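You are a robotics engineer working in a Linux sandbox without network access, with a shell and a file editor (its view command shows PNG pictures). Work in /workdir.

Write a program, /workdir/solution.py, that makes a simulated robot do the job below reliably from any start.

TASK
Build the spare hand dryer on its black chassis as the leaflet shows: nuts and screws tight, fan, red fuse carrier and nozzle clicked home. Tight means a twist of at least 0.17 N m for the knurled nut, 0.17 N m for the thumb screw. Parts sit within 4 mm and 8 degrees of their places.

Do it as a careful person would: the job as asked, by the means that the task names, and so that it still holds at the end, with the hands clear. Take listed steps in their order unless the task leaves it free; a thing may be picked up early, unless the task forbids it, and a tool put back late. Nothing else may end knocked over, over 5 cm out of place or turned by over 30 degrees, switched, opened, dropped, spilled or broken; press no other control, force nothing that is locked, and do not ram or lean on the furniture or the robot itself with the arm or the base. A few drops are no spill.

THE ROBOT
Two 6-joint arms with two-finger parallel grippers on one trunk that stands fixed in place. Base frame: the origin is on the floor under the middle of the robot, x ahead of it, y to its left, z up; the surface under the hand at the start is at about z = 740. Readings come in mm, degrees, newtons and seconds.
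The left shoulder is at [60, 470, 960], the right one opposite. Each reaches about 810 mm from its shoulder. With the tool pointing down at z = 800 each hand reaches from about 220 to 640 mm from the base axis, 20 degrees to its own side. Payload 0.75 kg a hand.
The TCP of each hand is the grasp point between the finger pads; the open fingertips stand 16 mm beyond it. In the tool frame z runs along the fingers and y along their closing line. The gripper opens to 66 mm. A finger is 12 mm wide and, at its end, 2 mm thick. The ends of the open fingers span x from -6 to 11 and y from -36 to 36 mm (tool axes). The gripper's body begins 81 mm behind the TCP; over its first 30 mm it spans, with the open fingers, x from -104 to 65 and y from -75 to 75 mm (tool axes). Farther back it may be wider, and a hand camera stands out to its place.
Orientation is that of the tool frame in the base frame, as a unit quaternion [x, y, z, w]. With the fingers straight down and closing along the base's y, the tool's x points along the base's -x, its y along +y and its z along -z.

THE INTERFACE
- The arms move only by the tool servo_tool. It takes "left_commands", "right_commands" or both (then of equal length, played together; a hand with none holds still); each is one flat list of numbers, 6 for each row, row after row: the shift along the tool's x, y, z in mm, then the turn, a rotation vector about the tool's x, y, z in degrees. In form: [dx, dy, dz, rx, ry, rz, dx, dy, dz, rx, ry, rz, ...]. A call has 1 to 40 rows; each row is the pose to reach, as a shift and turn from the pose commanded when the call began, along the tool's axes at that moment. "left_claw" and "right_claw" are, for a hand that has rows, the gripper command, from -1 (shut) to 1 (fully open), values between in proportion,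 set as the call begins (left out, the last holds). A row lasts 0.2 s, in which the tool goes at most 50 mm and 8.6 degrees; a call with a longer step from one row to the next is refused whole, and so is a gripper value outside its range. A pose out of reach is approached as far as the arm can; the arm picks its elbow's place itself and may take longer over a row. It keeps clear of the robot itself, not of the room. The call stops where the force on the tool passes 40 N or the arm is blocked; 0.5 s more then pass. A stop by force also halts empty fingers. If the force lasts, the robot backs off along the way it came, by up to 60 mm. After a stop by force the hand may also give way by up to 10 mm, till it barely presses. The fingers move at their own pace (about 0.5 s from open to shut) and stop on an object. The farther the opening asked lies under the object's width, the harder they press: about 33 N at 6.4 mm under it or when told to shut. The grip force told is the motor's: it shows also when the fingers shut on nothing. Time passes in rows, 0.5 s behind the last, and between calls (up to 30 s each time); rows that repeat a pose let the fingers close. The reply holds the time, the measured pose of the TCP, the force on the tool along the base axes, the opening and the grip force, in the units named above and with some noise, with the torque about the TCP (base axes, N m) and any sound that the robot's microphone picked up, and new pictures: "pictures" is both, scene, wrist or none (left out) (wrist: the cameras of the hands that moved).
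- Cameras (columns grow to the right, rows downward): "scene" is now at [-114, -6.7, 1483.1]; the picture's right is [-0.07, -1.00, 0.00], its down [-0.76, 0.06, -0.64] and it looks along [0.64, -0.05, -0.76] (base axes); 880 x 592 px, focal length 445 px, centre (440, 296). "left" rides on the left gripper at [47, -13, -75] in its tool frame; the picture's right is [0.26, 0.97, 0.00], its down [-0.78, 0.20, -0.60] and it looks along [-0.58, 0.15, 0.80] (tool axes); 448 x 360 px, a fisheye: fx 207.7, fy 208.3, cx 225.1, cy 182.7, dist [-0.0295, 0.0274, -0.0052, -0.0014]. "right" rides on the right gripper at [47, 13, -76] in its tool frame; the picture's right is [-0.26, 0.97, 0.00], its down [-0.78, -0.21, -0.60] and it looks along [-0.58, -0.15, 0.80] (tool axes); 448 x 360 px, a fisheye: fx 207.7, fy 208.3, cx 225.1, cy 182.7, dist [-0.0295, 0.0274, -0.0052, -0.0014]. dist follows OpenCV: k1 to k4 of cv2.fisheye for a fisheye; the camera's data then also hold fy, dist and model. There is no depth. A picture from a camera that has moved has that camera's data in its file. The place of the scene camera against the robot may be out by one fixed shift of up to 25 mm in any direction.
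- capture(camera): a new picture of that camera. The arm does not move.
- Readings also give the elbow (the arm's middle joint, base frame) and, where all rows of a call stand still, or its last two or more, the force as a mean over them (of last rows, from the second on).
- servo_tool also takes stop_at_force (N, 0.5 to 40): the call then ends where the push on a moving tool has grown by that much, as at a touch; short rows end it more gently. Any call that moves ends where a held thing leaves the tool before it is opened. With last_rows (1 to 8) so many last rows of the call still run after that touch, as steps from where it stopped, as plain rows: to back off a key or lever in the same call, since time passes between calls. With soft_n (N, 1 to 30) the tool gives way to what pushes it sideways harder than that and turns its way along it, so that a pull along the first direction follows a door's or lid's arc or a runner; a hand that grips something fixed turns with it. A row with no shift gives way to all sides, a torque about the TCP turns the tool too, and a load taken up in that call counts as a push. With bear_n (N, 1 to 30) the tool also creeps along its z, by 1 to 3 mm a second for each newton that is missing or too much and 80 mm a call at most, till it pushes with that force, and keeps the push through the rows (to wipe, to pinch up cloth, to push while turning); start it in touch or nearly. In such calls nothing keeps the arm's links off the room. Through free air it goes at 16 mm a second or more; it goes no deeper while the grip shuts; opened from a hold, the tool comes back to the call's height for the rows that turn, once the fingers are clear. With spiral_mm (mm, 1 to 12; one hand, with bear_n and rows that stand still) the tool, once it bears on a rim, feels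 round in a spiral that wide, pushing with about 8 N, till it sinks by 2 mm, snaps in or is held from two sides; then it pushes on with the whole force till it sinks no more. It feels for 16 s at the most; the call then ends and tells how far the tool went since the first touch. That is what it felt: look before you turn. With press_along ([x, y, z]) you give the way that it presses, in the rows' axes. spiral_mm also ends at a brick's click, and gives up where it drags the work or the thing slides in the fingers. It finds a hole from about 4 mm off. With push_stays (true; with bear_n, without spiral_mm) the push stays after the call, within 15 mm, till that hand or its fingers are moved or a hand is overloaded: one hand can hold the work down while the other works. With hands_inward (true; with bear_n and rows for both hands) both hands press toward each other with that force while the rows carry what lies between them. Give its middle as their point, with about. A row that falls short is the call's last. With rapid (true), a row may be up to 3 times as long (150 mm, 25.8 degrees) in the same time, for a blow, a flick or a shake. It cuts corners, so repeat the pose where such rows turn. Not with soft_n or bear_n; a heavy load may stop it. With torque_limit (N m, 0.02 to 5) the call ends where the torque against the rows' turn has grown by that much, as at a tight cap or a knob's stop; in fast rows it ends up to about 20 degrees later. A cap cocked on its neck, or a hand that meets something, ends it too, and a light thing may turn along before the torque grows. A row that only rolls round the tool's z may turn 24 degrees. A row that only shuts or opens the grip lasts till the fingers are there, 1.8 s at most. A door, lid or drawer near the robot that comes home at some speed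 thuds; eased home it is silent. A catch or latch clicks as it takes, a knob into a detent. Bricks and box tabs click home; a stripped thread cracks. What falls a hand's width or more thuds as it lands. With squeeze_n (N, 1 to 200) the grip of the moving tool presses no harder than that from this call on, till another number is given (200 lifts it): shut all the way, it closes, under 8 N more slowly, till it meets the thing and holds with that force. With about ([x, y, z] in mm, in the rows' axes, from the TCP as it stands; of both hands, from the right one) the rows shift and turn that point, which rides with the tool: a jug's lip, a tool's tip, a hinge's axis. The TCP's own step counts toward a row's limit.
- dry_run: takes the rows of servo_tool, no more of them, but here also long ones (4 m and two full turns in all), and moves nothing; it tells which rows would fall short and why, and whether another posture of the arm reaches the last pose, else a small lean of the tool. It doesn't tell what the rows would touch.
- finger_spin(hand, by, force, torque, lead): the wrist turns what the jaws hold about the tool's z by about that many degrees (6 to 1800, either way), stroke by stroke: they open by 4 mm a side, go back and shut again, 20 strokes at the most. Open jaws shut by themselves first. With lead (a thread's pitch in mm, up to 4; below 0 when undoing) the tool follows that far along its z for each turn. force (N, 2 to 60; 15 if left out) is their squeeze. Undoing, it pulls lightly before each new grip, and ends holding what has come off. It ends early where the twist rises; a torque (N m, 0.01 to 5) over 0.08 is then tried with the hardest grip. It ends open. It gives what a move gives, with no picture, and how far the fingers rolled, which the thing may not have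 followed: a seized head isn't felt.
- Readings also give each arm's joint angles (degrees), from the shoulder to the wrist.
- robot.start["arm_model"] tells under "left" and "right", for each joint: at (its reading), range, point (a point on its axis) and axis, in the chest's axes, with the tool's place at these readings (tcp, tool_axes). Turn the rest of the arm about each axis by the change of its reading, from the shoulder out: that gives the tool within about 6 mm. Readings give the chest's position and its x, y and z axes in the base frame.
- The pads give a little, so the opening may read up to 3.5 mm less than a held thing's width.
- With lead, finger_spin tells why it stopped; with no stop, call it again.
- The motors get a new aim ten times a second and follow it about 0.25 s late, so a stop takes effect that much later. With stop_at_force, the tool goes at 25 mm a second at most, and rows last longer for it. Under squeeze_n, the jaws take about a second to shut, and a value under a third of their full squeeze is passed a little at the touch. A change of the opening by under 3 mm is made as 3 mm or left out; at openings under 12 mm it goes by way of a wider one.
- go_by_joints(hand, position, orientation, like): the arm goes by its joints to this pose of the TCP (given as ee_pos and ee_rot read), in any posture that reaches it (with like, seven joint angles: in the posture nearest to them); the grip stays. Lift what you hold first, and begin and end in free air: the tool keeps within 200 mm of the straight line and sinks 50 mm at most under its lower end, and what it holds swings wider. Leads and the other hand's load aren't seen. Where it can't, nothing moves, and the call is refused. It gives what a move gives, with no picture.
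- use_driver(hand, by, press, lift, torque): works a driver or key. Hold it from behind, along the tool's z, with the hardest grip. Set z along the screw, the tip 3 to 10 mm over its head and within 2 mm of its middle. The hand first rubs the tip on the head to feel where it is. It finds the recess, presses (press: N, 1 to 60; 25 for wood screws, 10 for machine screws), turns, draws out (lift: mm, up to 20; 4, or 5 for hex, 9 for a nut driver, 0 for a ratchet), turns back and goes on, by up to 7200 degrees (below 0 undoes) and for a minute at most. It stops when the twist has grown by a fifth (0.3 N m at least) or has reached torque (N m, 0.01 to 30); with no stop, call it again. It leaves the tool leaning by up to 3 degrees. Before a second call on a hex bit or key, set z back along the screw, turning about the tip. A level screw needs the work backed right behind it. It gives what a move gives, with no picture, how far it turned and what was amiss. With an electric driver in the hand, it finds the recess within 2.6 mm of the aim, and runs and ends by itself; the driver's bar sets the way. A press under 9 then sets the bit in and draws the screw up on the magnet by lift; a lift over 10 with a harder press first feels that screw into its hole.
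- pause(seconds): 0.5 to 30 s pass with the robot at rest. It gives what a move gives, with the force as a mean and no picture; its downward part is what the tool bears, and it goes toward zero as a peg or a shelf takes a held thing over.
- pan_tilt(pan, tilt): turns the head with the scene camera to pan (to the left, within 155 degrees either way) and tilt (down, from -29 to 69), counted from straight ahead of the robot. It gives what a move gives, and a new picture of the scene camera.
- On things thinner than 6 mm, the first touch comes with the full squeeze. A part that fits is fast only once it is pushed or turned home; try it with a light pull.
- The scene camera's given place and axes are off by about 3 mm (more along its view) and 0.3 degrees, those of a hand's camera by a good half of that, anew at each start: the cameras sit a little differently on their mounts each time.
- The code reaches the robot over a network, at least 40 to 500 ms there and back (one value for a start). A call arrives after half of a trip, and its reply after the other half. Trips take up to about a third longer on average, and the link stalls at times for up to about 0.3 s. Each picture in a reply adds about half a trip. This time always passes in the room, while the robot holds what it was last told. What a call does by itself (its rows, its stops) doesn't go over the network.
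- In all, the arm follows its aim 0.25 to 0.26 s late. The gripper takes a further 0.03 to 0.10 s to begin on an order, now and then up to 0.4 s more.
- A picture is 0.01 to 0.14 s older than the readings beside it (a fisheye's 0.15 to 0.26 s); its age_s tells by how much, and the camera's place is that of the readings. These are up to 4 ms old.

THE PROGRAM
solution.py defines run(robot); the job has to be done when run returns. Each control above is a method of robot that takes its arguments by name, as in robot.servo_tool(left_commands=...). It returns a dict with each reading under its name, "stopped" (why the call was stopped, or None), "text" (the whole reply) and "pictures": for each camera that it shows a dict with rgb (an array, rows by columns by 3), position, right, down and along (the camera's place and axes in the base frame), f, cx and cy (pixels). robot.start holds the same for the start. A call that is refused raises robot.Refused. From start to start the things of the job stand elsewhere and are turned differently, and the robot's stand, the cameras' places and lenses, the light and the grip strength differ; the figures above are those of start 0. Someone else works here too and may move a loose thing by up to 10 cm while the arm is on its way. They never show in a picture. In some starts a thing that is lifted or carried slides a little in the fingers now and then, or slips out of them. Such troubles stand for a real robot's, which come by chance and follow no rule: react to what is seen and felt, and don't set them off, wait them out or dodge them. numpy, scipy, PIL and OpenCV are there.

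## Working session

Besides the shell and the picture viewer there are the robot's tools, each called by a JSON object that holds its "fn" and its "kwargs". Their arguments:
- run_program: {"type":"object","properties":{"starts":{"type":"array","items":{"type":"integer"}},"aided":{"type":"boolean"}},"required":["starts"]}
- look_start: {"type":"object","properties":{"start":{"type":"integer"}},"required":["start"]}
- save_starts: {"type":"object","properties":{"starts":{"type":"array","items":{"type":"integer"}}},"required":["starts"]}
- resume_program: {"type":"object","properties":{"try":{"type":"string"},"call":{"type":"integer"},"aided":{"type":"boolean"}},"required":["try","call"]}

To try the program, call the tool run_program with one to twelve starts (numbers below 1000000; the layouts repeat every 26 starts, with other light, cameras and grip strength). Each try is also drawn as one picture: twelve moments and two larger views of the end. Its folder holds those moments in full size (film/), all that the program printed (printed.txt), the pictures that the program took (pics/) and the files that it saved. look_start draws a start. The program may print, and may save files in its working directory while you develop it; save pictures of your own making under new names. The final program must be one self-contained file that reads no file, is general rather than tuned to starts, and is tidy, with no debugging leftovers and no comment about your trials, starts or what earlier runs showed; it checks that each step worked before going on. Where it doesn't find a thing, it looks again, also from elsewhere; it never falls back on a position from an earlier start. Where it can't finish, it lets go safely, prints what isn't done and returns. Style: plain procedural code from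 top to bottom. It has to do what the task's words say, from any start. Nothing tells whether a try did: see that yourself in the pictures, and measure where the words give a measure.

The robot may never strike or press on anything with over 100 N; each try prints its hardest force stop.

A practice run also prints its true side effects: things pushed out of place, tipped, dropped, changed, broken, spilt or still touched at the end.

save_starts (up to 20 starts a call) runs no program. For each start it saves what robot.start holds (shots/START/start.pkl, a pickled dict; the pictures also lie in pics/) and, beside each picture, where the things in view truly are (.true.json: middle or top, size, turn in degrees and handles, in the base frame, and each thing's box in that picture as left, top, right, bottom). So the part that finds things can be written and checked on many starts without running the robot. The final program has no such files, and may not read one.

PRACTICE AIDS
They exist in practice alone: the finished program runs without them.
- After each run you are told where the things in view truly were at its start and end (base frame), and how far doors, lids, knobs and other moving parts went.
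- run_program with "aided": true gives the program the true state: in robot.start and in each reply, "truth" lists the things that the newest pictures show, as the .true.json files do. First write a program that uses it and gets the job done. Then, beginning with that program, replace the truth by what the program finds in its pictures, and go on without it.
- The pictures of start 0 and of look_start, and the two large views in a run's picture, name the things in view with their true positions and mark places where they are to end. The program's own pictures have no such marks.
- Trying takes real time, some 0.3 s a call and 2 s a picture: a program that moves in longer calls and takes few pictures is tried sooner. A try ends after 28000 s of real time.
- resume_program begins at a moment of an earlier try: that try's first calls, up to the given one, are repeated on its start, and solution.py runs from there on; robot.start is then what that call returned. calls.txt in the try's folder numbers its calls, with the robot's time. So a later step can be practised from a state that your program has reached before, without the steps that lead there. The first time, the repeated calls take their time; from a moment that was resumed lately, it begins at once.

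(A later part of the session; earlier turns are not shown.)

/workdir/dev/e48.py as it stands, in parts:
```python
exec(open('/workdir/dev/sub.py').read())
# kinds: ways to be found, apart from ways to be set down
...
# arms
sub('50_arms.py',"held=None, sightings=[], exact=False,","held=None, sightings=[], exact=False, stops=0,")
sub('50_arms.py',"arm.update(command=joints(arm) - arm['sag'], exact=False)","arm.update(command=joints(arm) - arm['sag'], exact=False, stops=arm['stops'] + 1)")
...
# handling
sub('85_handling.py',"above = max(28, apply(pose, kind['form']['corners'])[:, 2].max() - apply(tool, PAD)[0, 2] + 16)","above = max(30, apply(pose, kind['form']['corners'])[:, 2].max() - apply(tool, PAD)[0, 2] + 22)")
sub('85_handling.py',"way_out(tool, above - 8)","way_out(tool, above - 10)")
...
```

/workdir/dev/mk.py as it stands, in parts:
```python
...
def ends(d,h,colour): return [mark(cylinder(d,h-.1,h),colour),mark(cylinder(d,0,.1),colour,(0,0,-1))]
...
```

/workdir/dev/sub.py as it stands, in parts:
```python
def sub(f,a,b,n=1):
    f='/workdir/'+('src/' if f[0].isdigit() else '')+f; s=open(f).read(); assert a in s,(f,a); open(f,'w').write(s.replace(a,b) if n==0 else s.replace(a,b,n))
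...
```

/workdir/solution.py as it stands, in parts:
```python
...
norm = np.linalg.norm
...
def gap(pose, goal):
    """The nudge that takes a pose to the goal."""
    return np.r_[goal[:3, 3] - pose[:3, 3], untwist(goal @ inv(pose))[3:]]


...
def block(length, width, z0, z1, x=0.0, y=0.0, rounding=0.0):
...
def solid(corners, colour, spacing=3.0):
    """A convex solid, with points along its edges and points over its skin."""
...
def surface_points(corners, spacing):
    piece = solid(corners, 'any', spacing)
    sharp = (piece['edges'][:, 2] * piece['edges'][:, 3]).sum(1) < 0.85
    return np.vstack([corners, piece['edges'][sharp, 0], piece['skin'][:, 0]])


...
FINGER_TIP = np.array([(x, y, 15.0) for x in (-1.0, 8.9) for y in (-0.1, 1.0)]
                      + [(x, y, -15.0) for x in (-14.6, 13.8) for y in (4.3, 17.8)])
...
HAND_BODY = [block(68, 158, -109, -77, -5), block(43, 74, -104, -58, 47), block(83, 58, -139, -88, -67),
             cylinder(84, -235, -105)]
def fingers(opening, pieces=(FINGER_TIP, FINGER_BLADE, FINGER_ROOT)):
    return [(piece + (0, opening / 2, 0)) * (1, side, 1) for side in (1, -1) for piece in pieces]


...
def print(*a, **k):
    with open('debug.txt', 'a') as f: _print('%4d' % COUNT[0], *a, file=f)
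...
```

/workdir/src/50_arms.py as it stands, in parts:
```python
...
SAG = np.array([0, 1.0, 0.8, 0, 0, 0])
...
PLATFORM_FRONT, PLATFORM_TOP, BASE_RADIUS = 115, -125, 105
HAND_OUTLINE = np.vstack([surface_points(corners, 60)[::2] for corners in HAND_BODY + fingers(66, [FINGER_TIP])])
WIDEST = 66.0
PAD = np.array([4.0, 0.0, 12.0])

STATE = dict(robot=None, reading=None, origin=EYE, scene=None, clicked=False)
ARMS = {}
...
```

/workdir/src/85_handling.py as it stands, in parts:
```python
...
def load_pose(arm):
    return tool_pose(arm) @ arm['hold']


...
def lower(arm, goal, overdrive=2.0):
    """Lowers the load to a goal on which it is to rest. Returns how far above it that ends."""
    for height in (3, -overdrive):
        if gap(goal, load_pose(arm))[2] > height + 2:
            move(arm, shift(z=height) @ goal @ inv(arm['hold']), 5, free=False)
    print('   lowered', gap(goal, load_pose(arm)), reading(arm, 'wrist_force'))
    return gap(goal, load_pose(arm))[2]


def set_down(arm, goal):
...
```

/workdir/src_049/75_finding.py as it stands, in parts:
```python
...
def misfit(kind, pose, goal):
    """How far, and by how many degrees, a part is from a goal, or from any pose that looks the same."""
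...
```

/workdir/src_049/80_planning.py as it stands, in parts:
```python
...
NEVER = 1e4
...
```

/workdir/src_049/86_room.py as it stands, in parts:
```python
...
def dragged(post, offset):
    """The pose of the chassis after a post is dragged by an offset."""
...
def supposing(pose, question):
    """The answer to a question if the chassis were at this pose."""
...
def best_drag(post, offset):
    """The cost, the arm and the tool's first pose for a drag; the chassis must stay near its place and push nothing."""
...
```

```bash
cd /workdir; cat src/40_vision.py; cat dev/build.sh dev/harness.py dev/y7.py; cat dev/mock.py
```

```text
# ---------------------------------------------------------------- fitting shapes to pictures

def project(view, points):
    local = (points - view['pose'][:3, 3]) @ view['pose'][:3, :3]
    if view['lens'] is None:
        scale = 1 / np.maximum(local[..., 2], 1)
    else:
        side = np.hypot(local[..., 0], local[..., 1]) + 1e-9
        angle = np.minimum(np.arctan2(side, local[..., 2]), 1.6)
        scale = angle * np.polyval(view['lens'], angle * angle) / side
    return local[..., :2] * scale[..., None] * view['focal'] + view['centre']


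def project_with_slopes(view, points):
    """The pixels of points, and how far they move for a mm along x, y and z."""
    pixels = project(view, points + np.r_[np.zeros((1, 3)), 0.1 * np.eye(3)][:, None])
    return pixels[0], np.moveaxis(pixels[1:] - pixels[0], 0, -1) * 10


def sample(image, pixels):
    """The image's values at an array of pixels; zero outside of it."""
    pixels = np.asarray(pixels, np.float32)
    if pixels.size == 0:
        return np.zeros(pixels.shape[:-1] + image.shape[2:], np.float32)
    values = cv2.remap(image, pixels.reshape(len(pixels), -1, 2), None, cv2.INTER_LINEAR)
    return values.reshape(pixels.shape[:-1] + image.shape[2:])


def camera_pose(picture):
    pose = shift(*picture['position'])
    pose[:3, :3] = Rotation.from_matrix(np.c_[picture['right'], picture['down'], picture['along']]).as_matrix()
    return pose


def make_view(picture, pose):
    """A picture with its camera's pose, its clear part and the directions of its edges."""
    rgb = np.asarray(picture['rgb'], np.float32)
    fisheye = picture.get('model') == 'fisheye'
    view = dict(rgb=rgb, pose=pose, lens=np.r_[picture['dist'][::-1], 1] if fisheye else None,
                focal=np.array([picture['f'], picture.get('fy', picture['f'])]),
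                centre=np.array([picture['cx'], picture['cy']]) - 0.5,
                clear=np.zeros(rgb.shape[:2], np.float32), tone=rgb @ TONE, white=np.full(3, 150.0), hues={},
                blockers=[])
    view['clear'][3:-3, 3:-3] = 1
    if fisheye:
        rows, columns = np.indices(rgb.shape[:2])
        view['clear'] *= np.hypot(columns - view['centre'][0], rows - view['centre'][1]) < 1.04 * picture['f']
    smooth = cv2.GaussianBlur(view['tone'], (0, 0), 0.9)
    dx, dy = cv2.Sobel(smooth, -1, 1, 0) / 8, cv2.Sobel(smooth, -1, 0, 1) / 8
    tensor = np.dstack([(dx * dx - dy * dy).sum(2), (2 * dx * dy).sum(2), (dx * dx + dy * dy).sum(2)])
    tensor = cv2.GaussianBlur(tensor, (0, 0), 0.8)
    view['grain'] = tensor[..., :2] / (tensor[..., 2] + (1.5 + 0.02 * smooth[..., 0]) ** 2)[..., None]
    return view


def blank_out(view, form, pose, margin=3):
    """Takes the pixels that a shape covers out of the view's clear part."""
    for corners in form['solids']:
        lines = corners[:, None, None] + (corners - corners[:, None])[:, ::len(corners) // 12 + 1, None] * [[0], [0.2], [0.5]]
        outline = cv2.convexHull(np.clip(project(view, apply(pose, lines.reshape(-1, 3))), -999, 1999).round().astype(np.int32))
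        cv2.fillConvexPoly(view['clear'], outline, 0)
        cv2.polylines(view['clear'], [outline], True, 0, 2 * margin)


def placed_hulls(form, pose):
    return [planes @ inv(pose) for planes in form['hulls']]


def seen_edges(form, pose, view, stride=1):
    """The shape's edge points that the camera can see. For each: its place, pixel, slopes, the
    direction across the edge, its length in pixels and which side must be lighter (0: either)."""
    eye = apply(inv(pose), view['pose'][:3, 3])[0]
    edges, printed, dark = form['edges'][::stride], form['printed'][::stride], form['dark'][::stride]
    facing = (edges[:, 2:] * unit(eye - edges[:, :1])).sum(-1).T
    front1, front2 = facing > 0
    sharp = (edges[:, 2] * edges[:, 3]).sum(1) < 0.85
    chosen = np.nonzero(np.where(printed, facing[0] > 0.25, np.where(sharp, front1 | front2, front1 != front2)))[0]
    if len(form['hulls']) > 1:
        chosen = chosen[~hidden(edges[chosen, 0], eye, form['hulls'])]
    chosen = chosen[~hidden(apply(pose, edges[chosen, 0]), view['pose'][:3, 3], view['blockers'])]
    points, along, face1, face2 = np.moveaxis(edges[chosen] @ pose[:3, :3].T, 1, 0)
    points = points + pose[:3, 3]
    pixels, slopes = project_with_slopes(view, points)
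    along = np.einsum('nij,nj->ni', slopes, along)
    across = unit(along[:, ::-1] * (1, -1))
    lighter = np.where((front1 & front2)[chosen, None], (face1 - face2) * np.sign(face1 - face2)[:, 2:], face1 + face2)
    lighter = np.where(printed[chosen, None], face2, lighter)
    sign = np.sign(np.einsum('ni,nij,nj->n', across, slopes, lighter)) * dark[chosen]
    return points, pixels, slopes, across, norm(along, axis=1) * stride, sign


def edge_offsets(view, pixels, across, sign, radius):
    """How far across from each pixel the picture has an edge, and how sure that is."""
    steps = np.arange(-radius - 1, radius + 1.1, 0.5)
    line = pixels[:, None] + across[:, None] * steps[:, None]
    along = across[:, None, ::-1] * (1, -1)
    profile = sum(sample(view['tone'], line + along * side) for side in (-1.3, 0, 1.3)) / 3
    change = profile[:, 2:] - profile[:, :-2]
    strength = norm(change, axis=2) * (change[..., 0] * sign[:, None] >= 0)
    before, here, after = strength[:, :-2], strength[:, 1:-1], strength[:, 2:]
    contrast = here / (profile[:, 2:-2, 0] + 30) * ((here >= before) & (here > after))
    best = np.arange(len(pixels)), (np.minimum(contrast, 0.16) * np.exp(-(steps[2:-2] / radius) ** 2)).argmax(1)
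    bend = np.minimum(before[best] - 2 * here[best] + after[best], -1e-6)
    offsets = steps[2:-2][best[1]] + np.clip(0.25 * (before[best] - after[best]) / bend, -0.3, 0.3)
    found = pixels + across * offsets[:, None]
    aligned = (sample(view['grain'], found) * doubled(across)).sum(1)
    return offsets, np.clip(contrast[best] / 0.03 - 0.6, 0, 1) * np.clip(aligned * 4, 0, 1)


def doubled(directions):
    return np.c_[directions[:, 0] ** 2 - directions[:, 1] ** 2, 2 * directions[:, 0] * directions[:, 1]]


def fit(form, pose, views, spread, radii=(5, 4, 3, 2, 2), expected=None):
    """Moves a shape's edges onto those of the pictures, as far as the spread (the standard
    deviations or the covariance of a nudge) around the expected pose allows. Returns the pose,
    the information that the pictures gave, and the matched and the visible edge length in pixels."""
    expected = pose if expected is None else expected
    prior = inv(np.diag(np.square(spread)) if np.ndim(spread) == 1 else spread)
    for radius in radii:
        rows = []
        for view in views:
            points, pixels, slopes, across, length, sign = seen_edges(form, pose, view)
            offsets, sure = edge_offsets(view, pixels, across, sign, radius)
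            pull = np.einsum('ni,nij->nj', across, slopes)
            spin = np.radians(np.cross(points - pose[:3, 3], pull))
            rows.append(np.c_[pull, spin, offsets, sure, length * (sample(view['clear'], pixels) > 0.99)])
        rows = np.vstack(rows)
        jacobian, (offsets, sure, length) = rows[:, :6], rows[:, 6:].T
        step = np.zeros(6)
        for scale in np.maximum(np.array([1, 0.5, 0.25, 0.2]) * radius, 0.5):
            weight = sure * np.minimum(length, 6) / 3 / (1 + ((offsets - jacobian @ step) / scale) ** 2) ** 2
            weight /= 1 + weight.sum() / (60 * len(views))
            information = jacobian.T @ (jacobian * weight[:, None])
            step = np.linalg.solve(information + prior, jacobian.T @ (weight * offsets) + prior @ gap(pose, expected))
        pose = nudge(pose, step)
    matched = (length * sure * np.exp(-((offsets - jacobian @ step) / 1.1) ** 2)).sum()
    return pose, information, matched, length.sum()


def balance(view, blockers):
    """Takes the colour of the lit grey board as the view's white."""
    points = grid(np.arange(-200, 131, 10), np.arange(-385, 386, 10), [0])
    pixels = project(view, points[~hidden(points, view['pose'][:3, 3], blockers)])
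    colours = sample(view['rgb'], pixels[sample(view['clear'], pixels) > 0.99])
    if len(colours) > 20:
        level = np.percentile(colours.sum(1), [45, 85])
        view['white'] = np.median(colours[(colours.sum(1) >= level[0]) & (colours.sum(1) <= level[1])], 0)
    view['hues'] = {}


def colour_features(view):
    """Per pixel: lightness against the board, hue and saturation."""
    red, green, blue = np.moveaxis(cv2.GaussianBlur(view['rgb'], (0, 0), 0.7) / view['white'].astype(np.float32), 2, 0)
    light = (red + green + blue) / 3 + 0.05
    redness, yellowness = (red - green) / light, ((red + green) / 2 - blue) / light
    hue = (np.degrees(np.arctan2(yellowness, redness)) + 160) % 360 - 160
    return np.dstack([np.log(light), hue, np.hypot(redness, yellowness)])


def likeness(view, colour):
    """Per pixel: how much it speaks for (above zero) or against a colour, or for a busy pattern.
    Glare speaks against none."""
    if colour not in view['hues']:
        if 'features' not in view['hues']:
            view['hues']['features'] = colour_features(view)
        if colour == 'busy':
            likely = 2 * norm(view['grain'], axis=2) - 1
        else:
            worth, middle, reach = COLOURS[colour]
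            distance = np.square(np.square((view['hues']['features'] - np.float32(middle)) / np.float32(reach)))
            likely = worth * (2 / (1 + distance @ np.ones(3, np.float32)) - 1)
            if colour != 'white':
                likely = np.maximum(likely, worth * np.clip(view['hues']['features'][..., 0] * 8 - 1.8, -1, 0))
        view['hues'][colour] = (likely * view['clear']).astype(np.float32)
    return view['hues'][colour]


def colour_scores(form, pose, view, shifts, stride=1):
    """How well the colours of a shape's skin agree with the view, for each shift of the shape."""
    eye = apply(inv(pose), view['pose'][:3, 3])[0]
    skin = form['skin'][::stride]
    rays = eye - skin[:, 0]
    area = form['area'][::stride] * stride * (rays * skin[:, 1]).sum(1) / norm(rays, axis=1) ** 3 * view['focal'][0] ** 2
    chosen = np.nonzero(area > 0)[0]
    if len(form['hulls']) > 1:
        chosen = chosen[~hidden(skin[chosen, 0], eye, form['hulls'])]
    chosen = chosen[~hidden(apply(pose, skin[chosen, 0]), view['pose'][:3, 3], view['blockers'])]
    pixels, slopes = project_with_slopes(view, apply(pose, skin[chosen, 0]))
    pixels = pixels[:, None] + shifts @ np.swapaxes(slopes, 1, 2)
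    colours, area = form['colour'][::stride][chosen], area[chosen]
    scores = np.zeros(len(shifts))
    for colour in set(colours) & set(COLOURS):
        scores += area[colours == colour] @ sample(likeness(view, colour), pixels[colours == colour])
    return scores


def suits(form, pose, views, shifts=np.zeros((1, 3))):
    """How well a shape's edges and colours suit the views, for each shift, and how many pixels of edge show."""
    scores, shown = np.zeros(len(shifts)), 0.0
    edge_stride, skin_stride = len(form['edges']) // 500 * 2 + 1, len(form['skin']) // 250 + 1
    for view in views:
        _, pixels, slopes, across, length, _ = seen_edges(form, pose, view, edge_stride)
        shown += length @ sample(view['clear'], pixels)
        pixels = pixels[:, None] + shifts @ np.swapaxes(slopes, 1, 2)
        aligned = np.einsum('nkc,nc->nk', sample(view['grain'], pixels), doubled(across))
        scores += length @ ((aligned - 0.3) * sample(view['clear'], pixels))
        scores += COLOUR_WEIGHT * colour_scores(form, pose, view, shifts, skin_stride if len(shifts) > 1 else 1)
    return scores, shown


def slide(form, poses, views, reach, step):
    """Slides each pose over the table by up to reach to where it best suits the views.
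    Returns the poses so found, the best first."""
    shifts = grid(*[np.arange(-reach, reach + 0.01, step)] * 2, [0])
    scores = np.array([suits(form, pose, views, shifts)[0] for pose in poses])
    return [shift(*shifts[scores[k].argmax()]) @ poses[k] for k in np.argsort(-scores.max(1))]
#!/bin/bash
cd /workdir; cat src/*.py dev/harness.py "$@" > solution.py; python3 -c "import ast;ast.parse(open('solution.py').read())"

# ---- development harness
import pickle, time, traceback, sys, os, resource
np.set_printoptions(precision=2, suppress=True, linewidth=170)
T0 = time.time(); LIMIT = [3.2 * 3600]; COUNT = [0]; TRUTH = [None]
class Abort(BaseException): pass
def put(name, thing):
    with open(name + '.stream', 'ab') as f: pickle.dump(thing, f)
def stream(path):
    with open(path, 'rb') as f:
        while True:
            try: yield pickle.load(f)
            except EOFError: return
_print = print
def print(*a, **k):
    with open('debug.txt', 'a') as f: _print('%4d' % COUNT[0], *a, file=f)
def tell(*a): _print(*a); print(*a)
def snapshot():
    ps = [dict(p, kind=p['kind']['name'], flaws=None, twists=list(p['twists'])) for p in PARTS]
    arms = {n: dict(a, held=None if a['held'] is None else [p is a['held'] for p in PARTS].index(True), sightings=[]) for n, a in ARMS.items()}
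    return dict(parts=ps, arms=arms, state={k: v for k, v in STATE.items() if k not in ('robot', 'reading', 'scene')}, n=COUNT[0])
_call = call
def call(control, **kw):
    t = time.time()
    put('snaps', snapshot())
    if t - T0 > LIMIT[0]: raise Abort()
    r = _call(control, **kw); COUNT[0] += 1
    put('log', (control, kw, {k: v for k, v in r.items() if k not in ('pictures',)}, time.time() - t, COUNT[0]))
    if r.get('truth'): TRUTH[0] = r['truth']
    if r.get('stopped'): print('STOPPED', r['stopped'])
    if r.get('heard'): print('HEARD', r['heard'])
    for k in r:
        if 'out of reach' in k: print('SHORT', r[k])
    return r
def keep(view, **extra):
    put('views', dict({k: v for k, v in view.items() if k not in ('tone', 'grain', 'hues', 'rgb', 'clear')}, rgb=view['rgb'].astype('u1'),
        clear=np.packbits(view['clear'] > .5), call=COUNT[0], truth=TRUTH[0], parts=[(p['kind']['name'], p['pose']) for p in PARTS], **extra))
def checkpoint(name):
    print('@', name, 'clock %.0f' % STATE['reading']['clock'], 'real %.0f' % (time.time() - T0), 'cpu %.0f' % time.process_time(),
          'rss', resource.getrusage(resource.RUSAGE_SELF).ru_maxrss // 1024)
def restore(robot, name, n):
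    path = '/workdir/runs/%s/snaps' % name
    c = pickle.load(open(path + '.pkl', 'rb'))[n] if os.path.exists(path + '.pkl') else [s for s in stream(path + '.stream') if s['n'] == n][-1]
    PARTS[:] = [dict(dict(dict(turns=0, twists=[], placed=p['home']), **p), kind=KINDS[p['kind']], flaws=KINDS[p['kind']]['flaws'].copy()) for p in c['parts']]
    ARMS.update({k: dict(dict(exact=True, taken=None, stops=0), **dict(a, held=None if a['held'] is None else PARTS[a['held']])) for k, a in c['arms'].items()})
    STATE.update(c['state'], robot=robot, reading=robot.start); COUNT[0] = n
def compare():
    ts = TRUTH[0] or []; board = [t for t in ts if 'board' in t['name'] and 'sensor' not in t['name']]
    if not board: return
    o = np.array([board[0]['centre'][0] + 35, board[0]['centre'][1], 749.0]) - PARTS[0]['pose'][:3, 3]; bad = []
    for p in PARTS[1:]:
        c = [t for t in ts if t['name'].endswith(p['kind']['name'])]
        if c and p['pose'] is not None:
            m = middle_of(p['kind'], p['pose']); t = min(c, key=lambda t: norm(t['centre'] - o - m)); d = t['centre'] - o - m
            if norm(d) > 3.5: bad.append('%s%s %s tilt %s' % (p['kind']['name'], '*' * p['home'], d.round(), t['tilt']))
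    if bad: print('TRUTH', '; '.join(bad))
_snap, _scene_view, _watch, _take_stock, _persist, _run = snap, scene_view, watch, take_stock, persist, run
def snap(arm):
    v = _snap(arm); f = sys._getframe(1)
    keep(v, tag=(f.f_back if f.f_code.co_name == 'look' else f).f_code.co_name, held=arm['held'] and arm['held']['kind']['name'], hold=arm.get('hold')); return v
def scene_view():
    v = _scene_view(); keep(v, tag='scene'); STATE['truth'] = TRUTH[0]
    if STATE['scene'] is None and len(PARTS) > 1 and PARTS[1]['pose'] is not None: STATE['scene'] = v['tone']
    return v
def watch(*a):
    _watch(*a); TRUTH[0] = STATE.pop('truth', None); compare()
def take_stock():
    checkpoint('calibrated'); _take_stock(); checkpoint('stock')
def persist(task, *a):
    if task is not install: return _persist(task, *a)
    step = a[0]
    try: _persist(task, step)
    except Exception as e:
        print('FAILED', step['name'], e)
        if not isinstance(e, Trouble): print(traceback.format_exc())
        try:
            free_hands()
        except Exception: print(traceback.format_exc())
        if step['name'] in ('cover', 'motor', 'motor mount'): raise Abort()
    checkpoint(step['name'])
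def guarded(f, *a):
    try: f(*a)
    except Abort: print('ABORTED')
    except Exception: print(traceback.format_exc())
    put('snaps', snapshot()); checkpoint('end'); _print('real %.0f' % (time.time() - T0))
def run(robot): guarded(_run, robot)
LIMIT[0]=3.3*3600; ATTEMPTS=6
# ideal robot, no pictures: catches plain errors and paths that the model itself calls collisions
exec(open('/workdir/dev/lay.py').read())
VERB=len(sys.argv)>2
_print=print
def print(*a,**k):
    if VERB or 'Trouble' in str(a[0]) or 'room' in str(a[0]) or 'aside' in str(a[0]): _print(*a)
N=[0,0]; LOW=[]
def publish(arm,q,opening=None):
    r=STATE['reading']; n=arm['name']; T=forward(arm,q)
    a=np.zeros(7); a[[0,1,3,4,5,6]]=q*arm['signs']+JOINT_ZERO
    r[n+'_joint angles']=a; r[n+'_ee_pos']=T[:3,3]; r[n+'_wrist_force']=np.array([0,0,-9.]); r.setdefault(n+'_ft_torque',np.zeros(3)); r[n+'_grip_force']=0
    if opening is not None: r[n+'_opening']=opening
WIDTH=[20]; TURNED=[0]
def send(arm,commands,opening=None,**o):
    N[0]+=1+(len(commands)-1)//40; N[1]+=len(commands); commands=np.array(commands)
    rows=forward(arm,np.vstack([arm['command'],commands])); m=untwist(inv(rows[:-1])@rows[1:])
    if norm(m[:,:3],axis=1).max()>50 or norm(m[:,3:],axis=1).max()>8.6: _print('LONG ROW',sys._getframe(2).f_code.co_name)
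    if leeway(commands+arm['sag']).min()<-5: _print('LEEWAY',leeway(commands+arm['sag']).min().round(1),[sys._getframe(k).f_code.co_name for k in (2,3,4)])
    who=[sys._getframe(k).f_code.co_name for k in (1,2,3)]
    if 'travel' in who:
        h=headroom(relief(0,arm['held']),tool_pose(arm,commands+arm['sag']),load_points(arm))
        if h[2:-2].min(initial=9)<-1 and h[2:-2].min()<min(h[0],h[-1])-1: 
            k=h.argmin(); P=apply(tool_pose(arm,commands[k]+arm['sag']),load_points(arm)); i=(P[:,2]-height_at(relief(0,arm['held']),P)).argmin()
            _print('HIT',h.min().round(1),who,sys._getframe(4).f_code.co_name,arm['name'],arm['held'] and arm['held']['kind']['name'],P[i].round(),i>=len(hand_points(9)),k,len(h))
    arm['command']=commands[-1]
    if opening==0: opening=WIDTH[0]
    publish(arm,arm['command']+SAG,opening)
    who.append(sys._getframe(4).f_code.co_name)
    if 'stroke' in who: TURNED[0]+=1; STATE['reading'][arm['name']+'_ft_torque']=np.array([0,0,.6 if TURNED[0]>4 else .2])+np.cross(tool_pose(arm)[:3,:3]@PAD/1000,[0,0,-9.])
    elif 'feel_friction' in who: STATE['reading'][arm['name']+'_ft_torque']=np.array([0,0,.2])+np.cross(tool_pose(arm)[:3,:3]@PAD/1000,[0,0,-9.])
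    if 'press' in who: STATE['clicked']=True
def snap(arm): return dict(tool=tool_pose(arm),pose=tool_pose(arm)@arm['mount'])
def seen_again(view,part,pose,reach=6): return pose,1
def sight(view,base): return base['pose']
def feel_load(arm,view,l): pass
def spot_of(arm,part,step,expected,reach):
    if step['fasten'] is tighten: WIDTH[0]=23; part['turns']=max(part['turns'],5)
    return expected[:3,3]
def seen_at_seat(part,step,rest): return seat_of(step)
def glimpse(*a): pass
def watch(p): pass
def take_thread(arm): arm['held']['home']=True; return True
def check_seat(part,step):
    views=[]
    for k in range(2): views.append(look(middle_of(part['kind'],seat_of(step)),125+1.3*part['kind']['radius'],views,.15,12+part['kind']['radius']/8,part))
    part.update(pose=shift(z=step['rest'])@seat_of(step),home=True,placed=True); TURNED[0]=0
_pick,_tighten=pick,tighten
_drag=drag
def drag(*a): WIDTH[0]=12; _drag(*a)
def pick(arm,part,grip,pose): WIDTH[0]=part['kind']['widths'][grip]; _pick(arm,part,grip,pose)
for s in eval(sys.argv[1]):
    layout(s); STATE['reading']={}; t0=time.time(); N[:]=0,0
    for a in ARMS.values():
        a.update(held=None,exact=True,stops=0,sag=SAG,command=parking_joints(a)-SAG); publish(a,parking_joints(a),66)
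    for st in STEPS:
        TURNED[0]=0
        try: persist(install,dict(st,part=None))
        except Trouble: _print('FAILED',st['name'])
    _print(s,'calls, rows',N,'%.0fs'%(time.time()-t0),flush=True)
```

```bash
cd /workdir; ls runs/049_start279; head -c 900 runs/049_start279/calls.txt; echo; ls runs/049_start279/pics | head -5; ls runs/049_start279/pics | wc -l; head -20 dev/lay.py; head -12 dev/lib.py; df -h /workdir | tail -1; du -sh runs; python3 -c "import pyflakes" 
```

```text
calls.txt
debug.txt
film
film.png
log.stream
pics
printed.txt
snaps.stream
solution.py
views.stream
1 2.4 s servo_tool
2 6.2 s servo_tool
3 7.4 s pan_tilt
4 8.3 s go_by_joints
5 9.1 s go_by_joints
6 9.2 s capture
7 10.3 s servo_tool
8 14.5 s servo_tool
9 15.5 s servo_tool
10 22.8 s servo_tool
11 23.7 s servo_tool
12 32.7 s servo_tool
13 36.1 s servo_tool
14 37.1 s servo_tool
15 45.7 s servo_tool
16 46.8 s servo_tool
17 51.6 s servo_tool
18 52.6 s servo_tool
19 60.2 s servo_tool
20 61.2 s servo_tool
21 67.8 s servo_tool
22 68.8 s servo_tool
23 74.6 s servo_tool
24 75.4 s servo_tool
25 79.6 s servo_tool
26 80.6 s servo_tool
27 89.5 s servo_tool
28 90.5 s servo_tool
29 99.3 s servo_tool
30 101.8 s servo_tool
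31 102.8 s servo_tool
32 111.6 s servo_tool
33 113.2 s servo_tool
34 114.2 s servo_tool
35 122.1 s servo_tool
36 123.1 s servo_tool
37 127.7 s servo_tool
38 129.2 s servo_tool
39 130.1 s servo_tool
40 135.9 s servo_tool
41 137.3 s servo_tool
42 138.3 s servo_tool
43 145.3 s servo_tool
000_left.json
000_left.png
000_right.json
000_right.png
000_scene.json
512
exec(open('/workdir/dev/lib.py').read())
def layout(s):
    T=[]
    for f in sorted(glob.glob(f'/workdir/shots/{s}/pics/*.true.json'))+sorted(glob.glob(f'/workdir/shots/{s+26}/pics/*.true.json')):
        for t in json.load(open(f))['things']:
            if not any(u['name']==t['name'] and norm(np.subtract(u['centre'],t['centre']))<8 for u in T): T.append(t)
    b=[t for t in T if t['name']=='grey work board'][0]; o=np.array([b['centre'][0]+35,b['centre'][1],749.])
    STATE['origin']=shift(*o)
    PARTS[:]=[dict(kind=KINDS['chassis'],pose=EYE,home=True,placed=True)]
    for name,k in KINDS.items():
        if name in('chassis','screw holder'): continue
        ts=[t for t in T if t['name'].endswith(name)]
        if len(ts)<k['count']: print('  missing',name)
        for t in ts[:k['count']]:
            yaw=t['yaw']+{'cover':90,'motor':180,'air filter':90}.get(name,0); tilt=t['tilt']
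            R=turn('z',yaw)@turn('x',tilt if tilt>3 else 0)
            P=shift(*(np.array(t['centre'])-o))@R@shift(*-k['middle'])
            lo=apply(P,k['form']['corners'])[:,2].min()
            if name=='thumb screw' and abs(lo-4)<1.5: PARTS.append(dict(kind=KINDS['screw holder'],pose=shift(P[0,3],P[1,3]+28),home=False,placed=False))
            PARTS.append(dict(kind=k,pose=tidy(k,P),home=False,placed=False,turns=0,twists=[],flaws=k['flaws'].copy(),truth=t))
import glob,pickle,json,time,sys,os
for _f in sorted(glob.glob('/workdir/src/*.py')): exec(compile(open(_f).read(),_f,'exec'))
np.set_printoptions(precision=2, suppress=True, linewidth=170)
def tile(ims,n):
    ims=list(ims)
    while len(ims)%n: ims.append(ims[0]*0)
    return np.vstack([np.hstack(ims[i:i+n]) for i in range(0,len(ims),n)])
def out(im,name='m'): cv2.imwrite(f'/workdir/pics/{name}.png',np.ascontiguousarray(np.clip(im,0,255).astype('u1')[...,::-1]))
def draw(view,items,z=2,centre=None,size=None,gamma=1,mask=False):
    im=255*(view['rgb']/255)**gamma
    if mask: im=im*(0.6+0.4*view['clear'][...,None])+(1-view['clear'][...,None])*np.array([0,0,60])
    o=np.zeros(2)
/dev/vda        252G   16G   66G  19% /
14G	runsTraceback (most recent call last):
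  File "<string>", line 1, in <module>
    import pyflakes
ModuleNotFoundError: No module named 'pyflakes'
```

```bash
cd /workdir; python3 - <<'EOF'
exec(open('/workdir/dev/sub.py').read())
sub('85_handling.py','''    """Lowers the load to a goal on which it is to rest. Returns how far above it that ends."""''','''    """Lowers the load to a goal on which it is to rest."""''')
sub('85_handling.py','''    return gap(goal, load_pose(arm))[2]

''','''
''')
sub('50_arms.py','''HAND_OUTLINE = np.vstack([surface_points(corners, 60)[::2] for corners in HAND_BODY + fingers(66, [FINGER_TIP])])
WIDEST = 66.0
PAD = np.array([4.0, 0.0, 12.0])
''','''WIDEST = 66.0
PAD = np.array([4.0, 0.0, 12.0])   # the point between the pads that is brought to a part, in the tool frame
HAND_OUTLINE = np.vstack([surface_points(corners, 60)[::2] for corners in HAND_BODY + fingers(WIDEST, [FINGER_TIP])])
''')
EOF
cat > dev/final.py <<'EOF'
import glob,re,ast,collections
s='\n\n\n'.join(open(f).read().strip('\n') for f in sorted(glob.glob('/workdir/src/*.py')))+'\n'
s=''.join(l for l in s.splitlines(True) if not re.match(r" *print\('  ",l))
open('/workdir/solution.py','w').write(s)
t=ast.parse(s)
loads=collections.Counter(n.id for n in ast.walk(t) if isinstance(n,ast.Name) and isinstance(n.ctx,ast.Load))
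for n in t.body:
    names=[n.name] if isinstance(n,(ast.FunctionDef,ast.ClassDef)) else [x.id for x in ast.walk(n) if isinstance(x,ast.Name) and isinstance(x.ctx,ast.Store) and x.id.isupper()]
    for k in names:
        if not loads[k]: print('unused',k)
    if isinstance(n,ast.FunctionDef):
        L={x.id for x in ast.walk(n) if isinstance(x,ast.Name) and isinstance(x.ctx,ast.Load)}
        S={x.id for x in ast.walk(n) if isinstance(x,ast.Name) and isinstance(x.ctx,ast.Store)}|{a.arg for a in n.args.args}
        if S-L-{'_'}: print('unused in',n.name,S-L-{'_'})
print(len(s.splitlines()),'lines; longest',max(map(len,s.splitlines())),'; prints',re.findall(r'print\(.*',s))
EOF
python3 dev/final.py; awk 'length>132 {print FNR": "length}' solution.py; grep -n "'taken'\|'stops'\|'exact'\|'width'\|'hand'\|'tool'" solution.py | wc -l
```

```text
unused run
2139 lines; longest 140 ; prints ["print('Trouble: %s.' % trouble)", "print('Done: %s.' % steps.pop(0)['name'])", "print('Giving up. Not done: %s.' % ', '.join(step['name'] for step in steps))", "print('Trouble: %s.' % trouble)"]
651: 134
738: 139
769: 138
1161: 133
1360: 140
1414: 136
1767: 137
2105: 133
15
```

```bash
cd /workdir; timeout 500 python3 dev/mock.py "[6]" 2>&1 | tail
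```

```text
6 calls, rows [1036, 7167] 176s
```

```bash
cd /workdir; awk 'length>128 {print FILENAME":"FNR": "$0}' src/*.py | grep -v "print('  "
```

```text
src/30_models.py:31: BACKDROP = shape(solid(block(150, 440, -9, 340, 275, 10), 'paper', 100), solid(block(200, 600, -9, 100, 250, -480), 'cloth', 100))
src/50_arms.py:119:     arm = dict(name=name, side=side, signs=np.array([-side, 1, 1, -side, 1, -side]), held=None, sightings=[], exact=False, stops=0,
src/50_arms.py:152:     efforts = [norm(moves[:, :3], axis=1) / pace, norm(moves[:, 3:], axis=1) / min(pace, 7.5), abs(np.diff(path, axis=0)).max(1) / 12]
src/55_kinds.py:29:     swaps = [swap for swap in swaps if norm(apply(swap, form['corners']).min(0) - low) < 4 and abs(lies[:, 2, 2] - swap[2, 2]).min() < 0.1]
src/55_kinds.py:60:     make_kind('fan wheel', FAN, ROUND, [UPRIGHT, ON_END, UPSIDE_DOWN], ('orange', 12, 20), [((0, 0, 6), 'y', 56), ((0, 0, 10), 'y', 56)]),
src/75_finding.py:77:     sunk = [(shift(z=floor - lowest) @ poses)[level & (rises + lowest > floor + 3)] for floor in (TABLE, 0) if floor >= ground.min()]
src/75_finding.py:113:         if len(seeds) < 5 or kind['radius'] < 20 and len(seeds) < 18 and all(misfit(kind, seed, other)[1] > 22 for other in seeds):
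src/80_planning.py:58:         worth = np.min([norm(spots - point, axis=1) for point in shunned], 0).clip(0, 260) - 0.3 * norm(spots - part['pose'][:3, 3], axis=1)
src/80_planning.py:112:     return starts[0, way] + onward[end, way], list(ARMS.values())[side], grip, start_poses[0, way], end_poses[end, way], end < len(ends)
src/86_room.py:110:             return best_drag(post, offset)[0] >= NEVER or any(supposing(dragged(post, share * offset), is_blocked) for share in (1, 0.8))
src/90_steps.py:121:         step['part'] = min((part for part in named(step['name']) if not part['home']), key=lambda part: plan(part, seat_of(step))[0])
```

```bash
cd /workdir; python3 dev/final.py >/dev/null; cp solution.py /tmp/before.py; python3 - <<'EOF'
exec(open('/workdir/dev/sub.py').read())
sub('30_models.py',"'paper', 100), solid(block(200","'paper', 100),\n                 solid(block(200")
sub('50_arms.py',"""held=None, sightings=[], exact=False, stops=0,
               shoulder=np.array(start['chest position']).round() + (60, 470 * side, 0), tuning=np.zeros(18),
               sag=SAG)""","""held=None, sightings=[], exact=False,
               stops=0, shoulder=np.array(start['chest position']).round() + (60, 470 * side, 0), tuning=np.zeros(18), sag=SAG)""")
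sub('50_arms.py',"/ min(pace, 7.5), abs(np.diff","/ min(pace, 7.5),\n               abs(np.diff")
sub('55_kinds.py',"swaps = [swap for swap in swaps if norm(","swaps = [swap for swap in swaps\n             if norm(")
sub('55_kinds.py',"('orange', 12, 20), [((0, 0, 6)","('orange', 12, 20),\n              [((0, 0, 6)")
sub('75_finding.py',"> floor + 3)] for floor in","> floor + 3)]\n            for floor in")
sub('75_finding.py',"""        if len(seeds) < 5 or kind['radius'] < 20 and len(seeds) < 18 and all(misfit(kind, seed, other)[1] > 22 for other in seeds):""",
"""        if len(seeds) < 5 or (kind['radius'] < 20 and len(seeds) < 18
                              and all(misfit(kind, seed, other)[1] > 22 for other in seeds)):""")
sub('80_planning.py',"""        worth = np.min([norm(spots - point, axis=1) for point in shunned], 0).clip(0, 260) - 0.3 * norm(spots - part['pose'][:3, 3], axis=1)""",
"""        worth = (np.min([norm(spots - point, axis=1) for point in shunned], 0).clip(0, 260)
                 - 0.3 * norm(spots - part['pose'][:3, 3], axis=1))""")
sub('80_planning.py',"""    return starts[0, way] + onward[end, way], list(ARMS.values())[side], grip, start_poses[0, way], end_poses[end, way], end < len(ends)""",
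"""    return (starts[0, way] + onward[end, way], list(ARMS.values())[side], grip,
            start_poses[0, way], end_poses[end, way], end < len(ends))""")
sub('86_room.py',"""            return best_drag(post, offset)[0] >= NEVER or any(supposing(dragged(post, share * offset), is_blocked) for share in (1, 0.8))""",
"""            return (best_drag(post, offset)[0] >= NEVER
                    or any(supposing(dragged(post, share * offset), is_blocked) for share in (1, 0.8)))""")
sub('90_steps.py',"""if not part['home']), key=lambda part""","""if not part['home']),
                           key=lambda part""")
EOF
python3 dev/final.py; python3 -c "
import ast
a,b=[ast.dump(ast.parse(open(f).read())) for f in ('/tmp/before.py','/workdir/solution.py')]; print('same code',a==b)
import solution; print(len(solution.STEPS))"; rm -rf __pycache__; cp -r src src_050; cp solution.py dev/final_050.py
```

```text
unused run
2148 lines; longest 128 ; prints ["print('Trouble: %s.' % trouble)", "print('Done: %s.' % steps.pop(0)['name'])", "print('Giving up. Not done: %s.' % ', '.join(step['name'] for step in steps))", "print('Trouble: %s.' % trouble)"]
same code True
15
```

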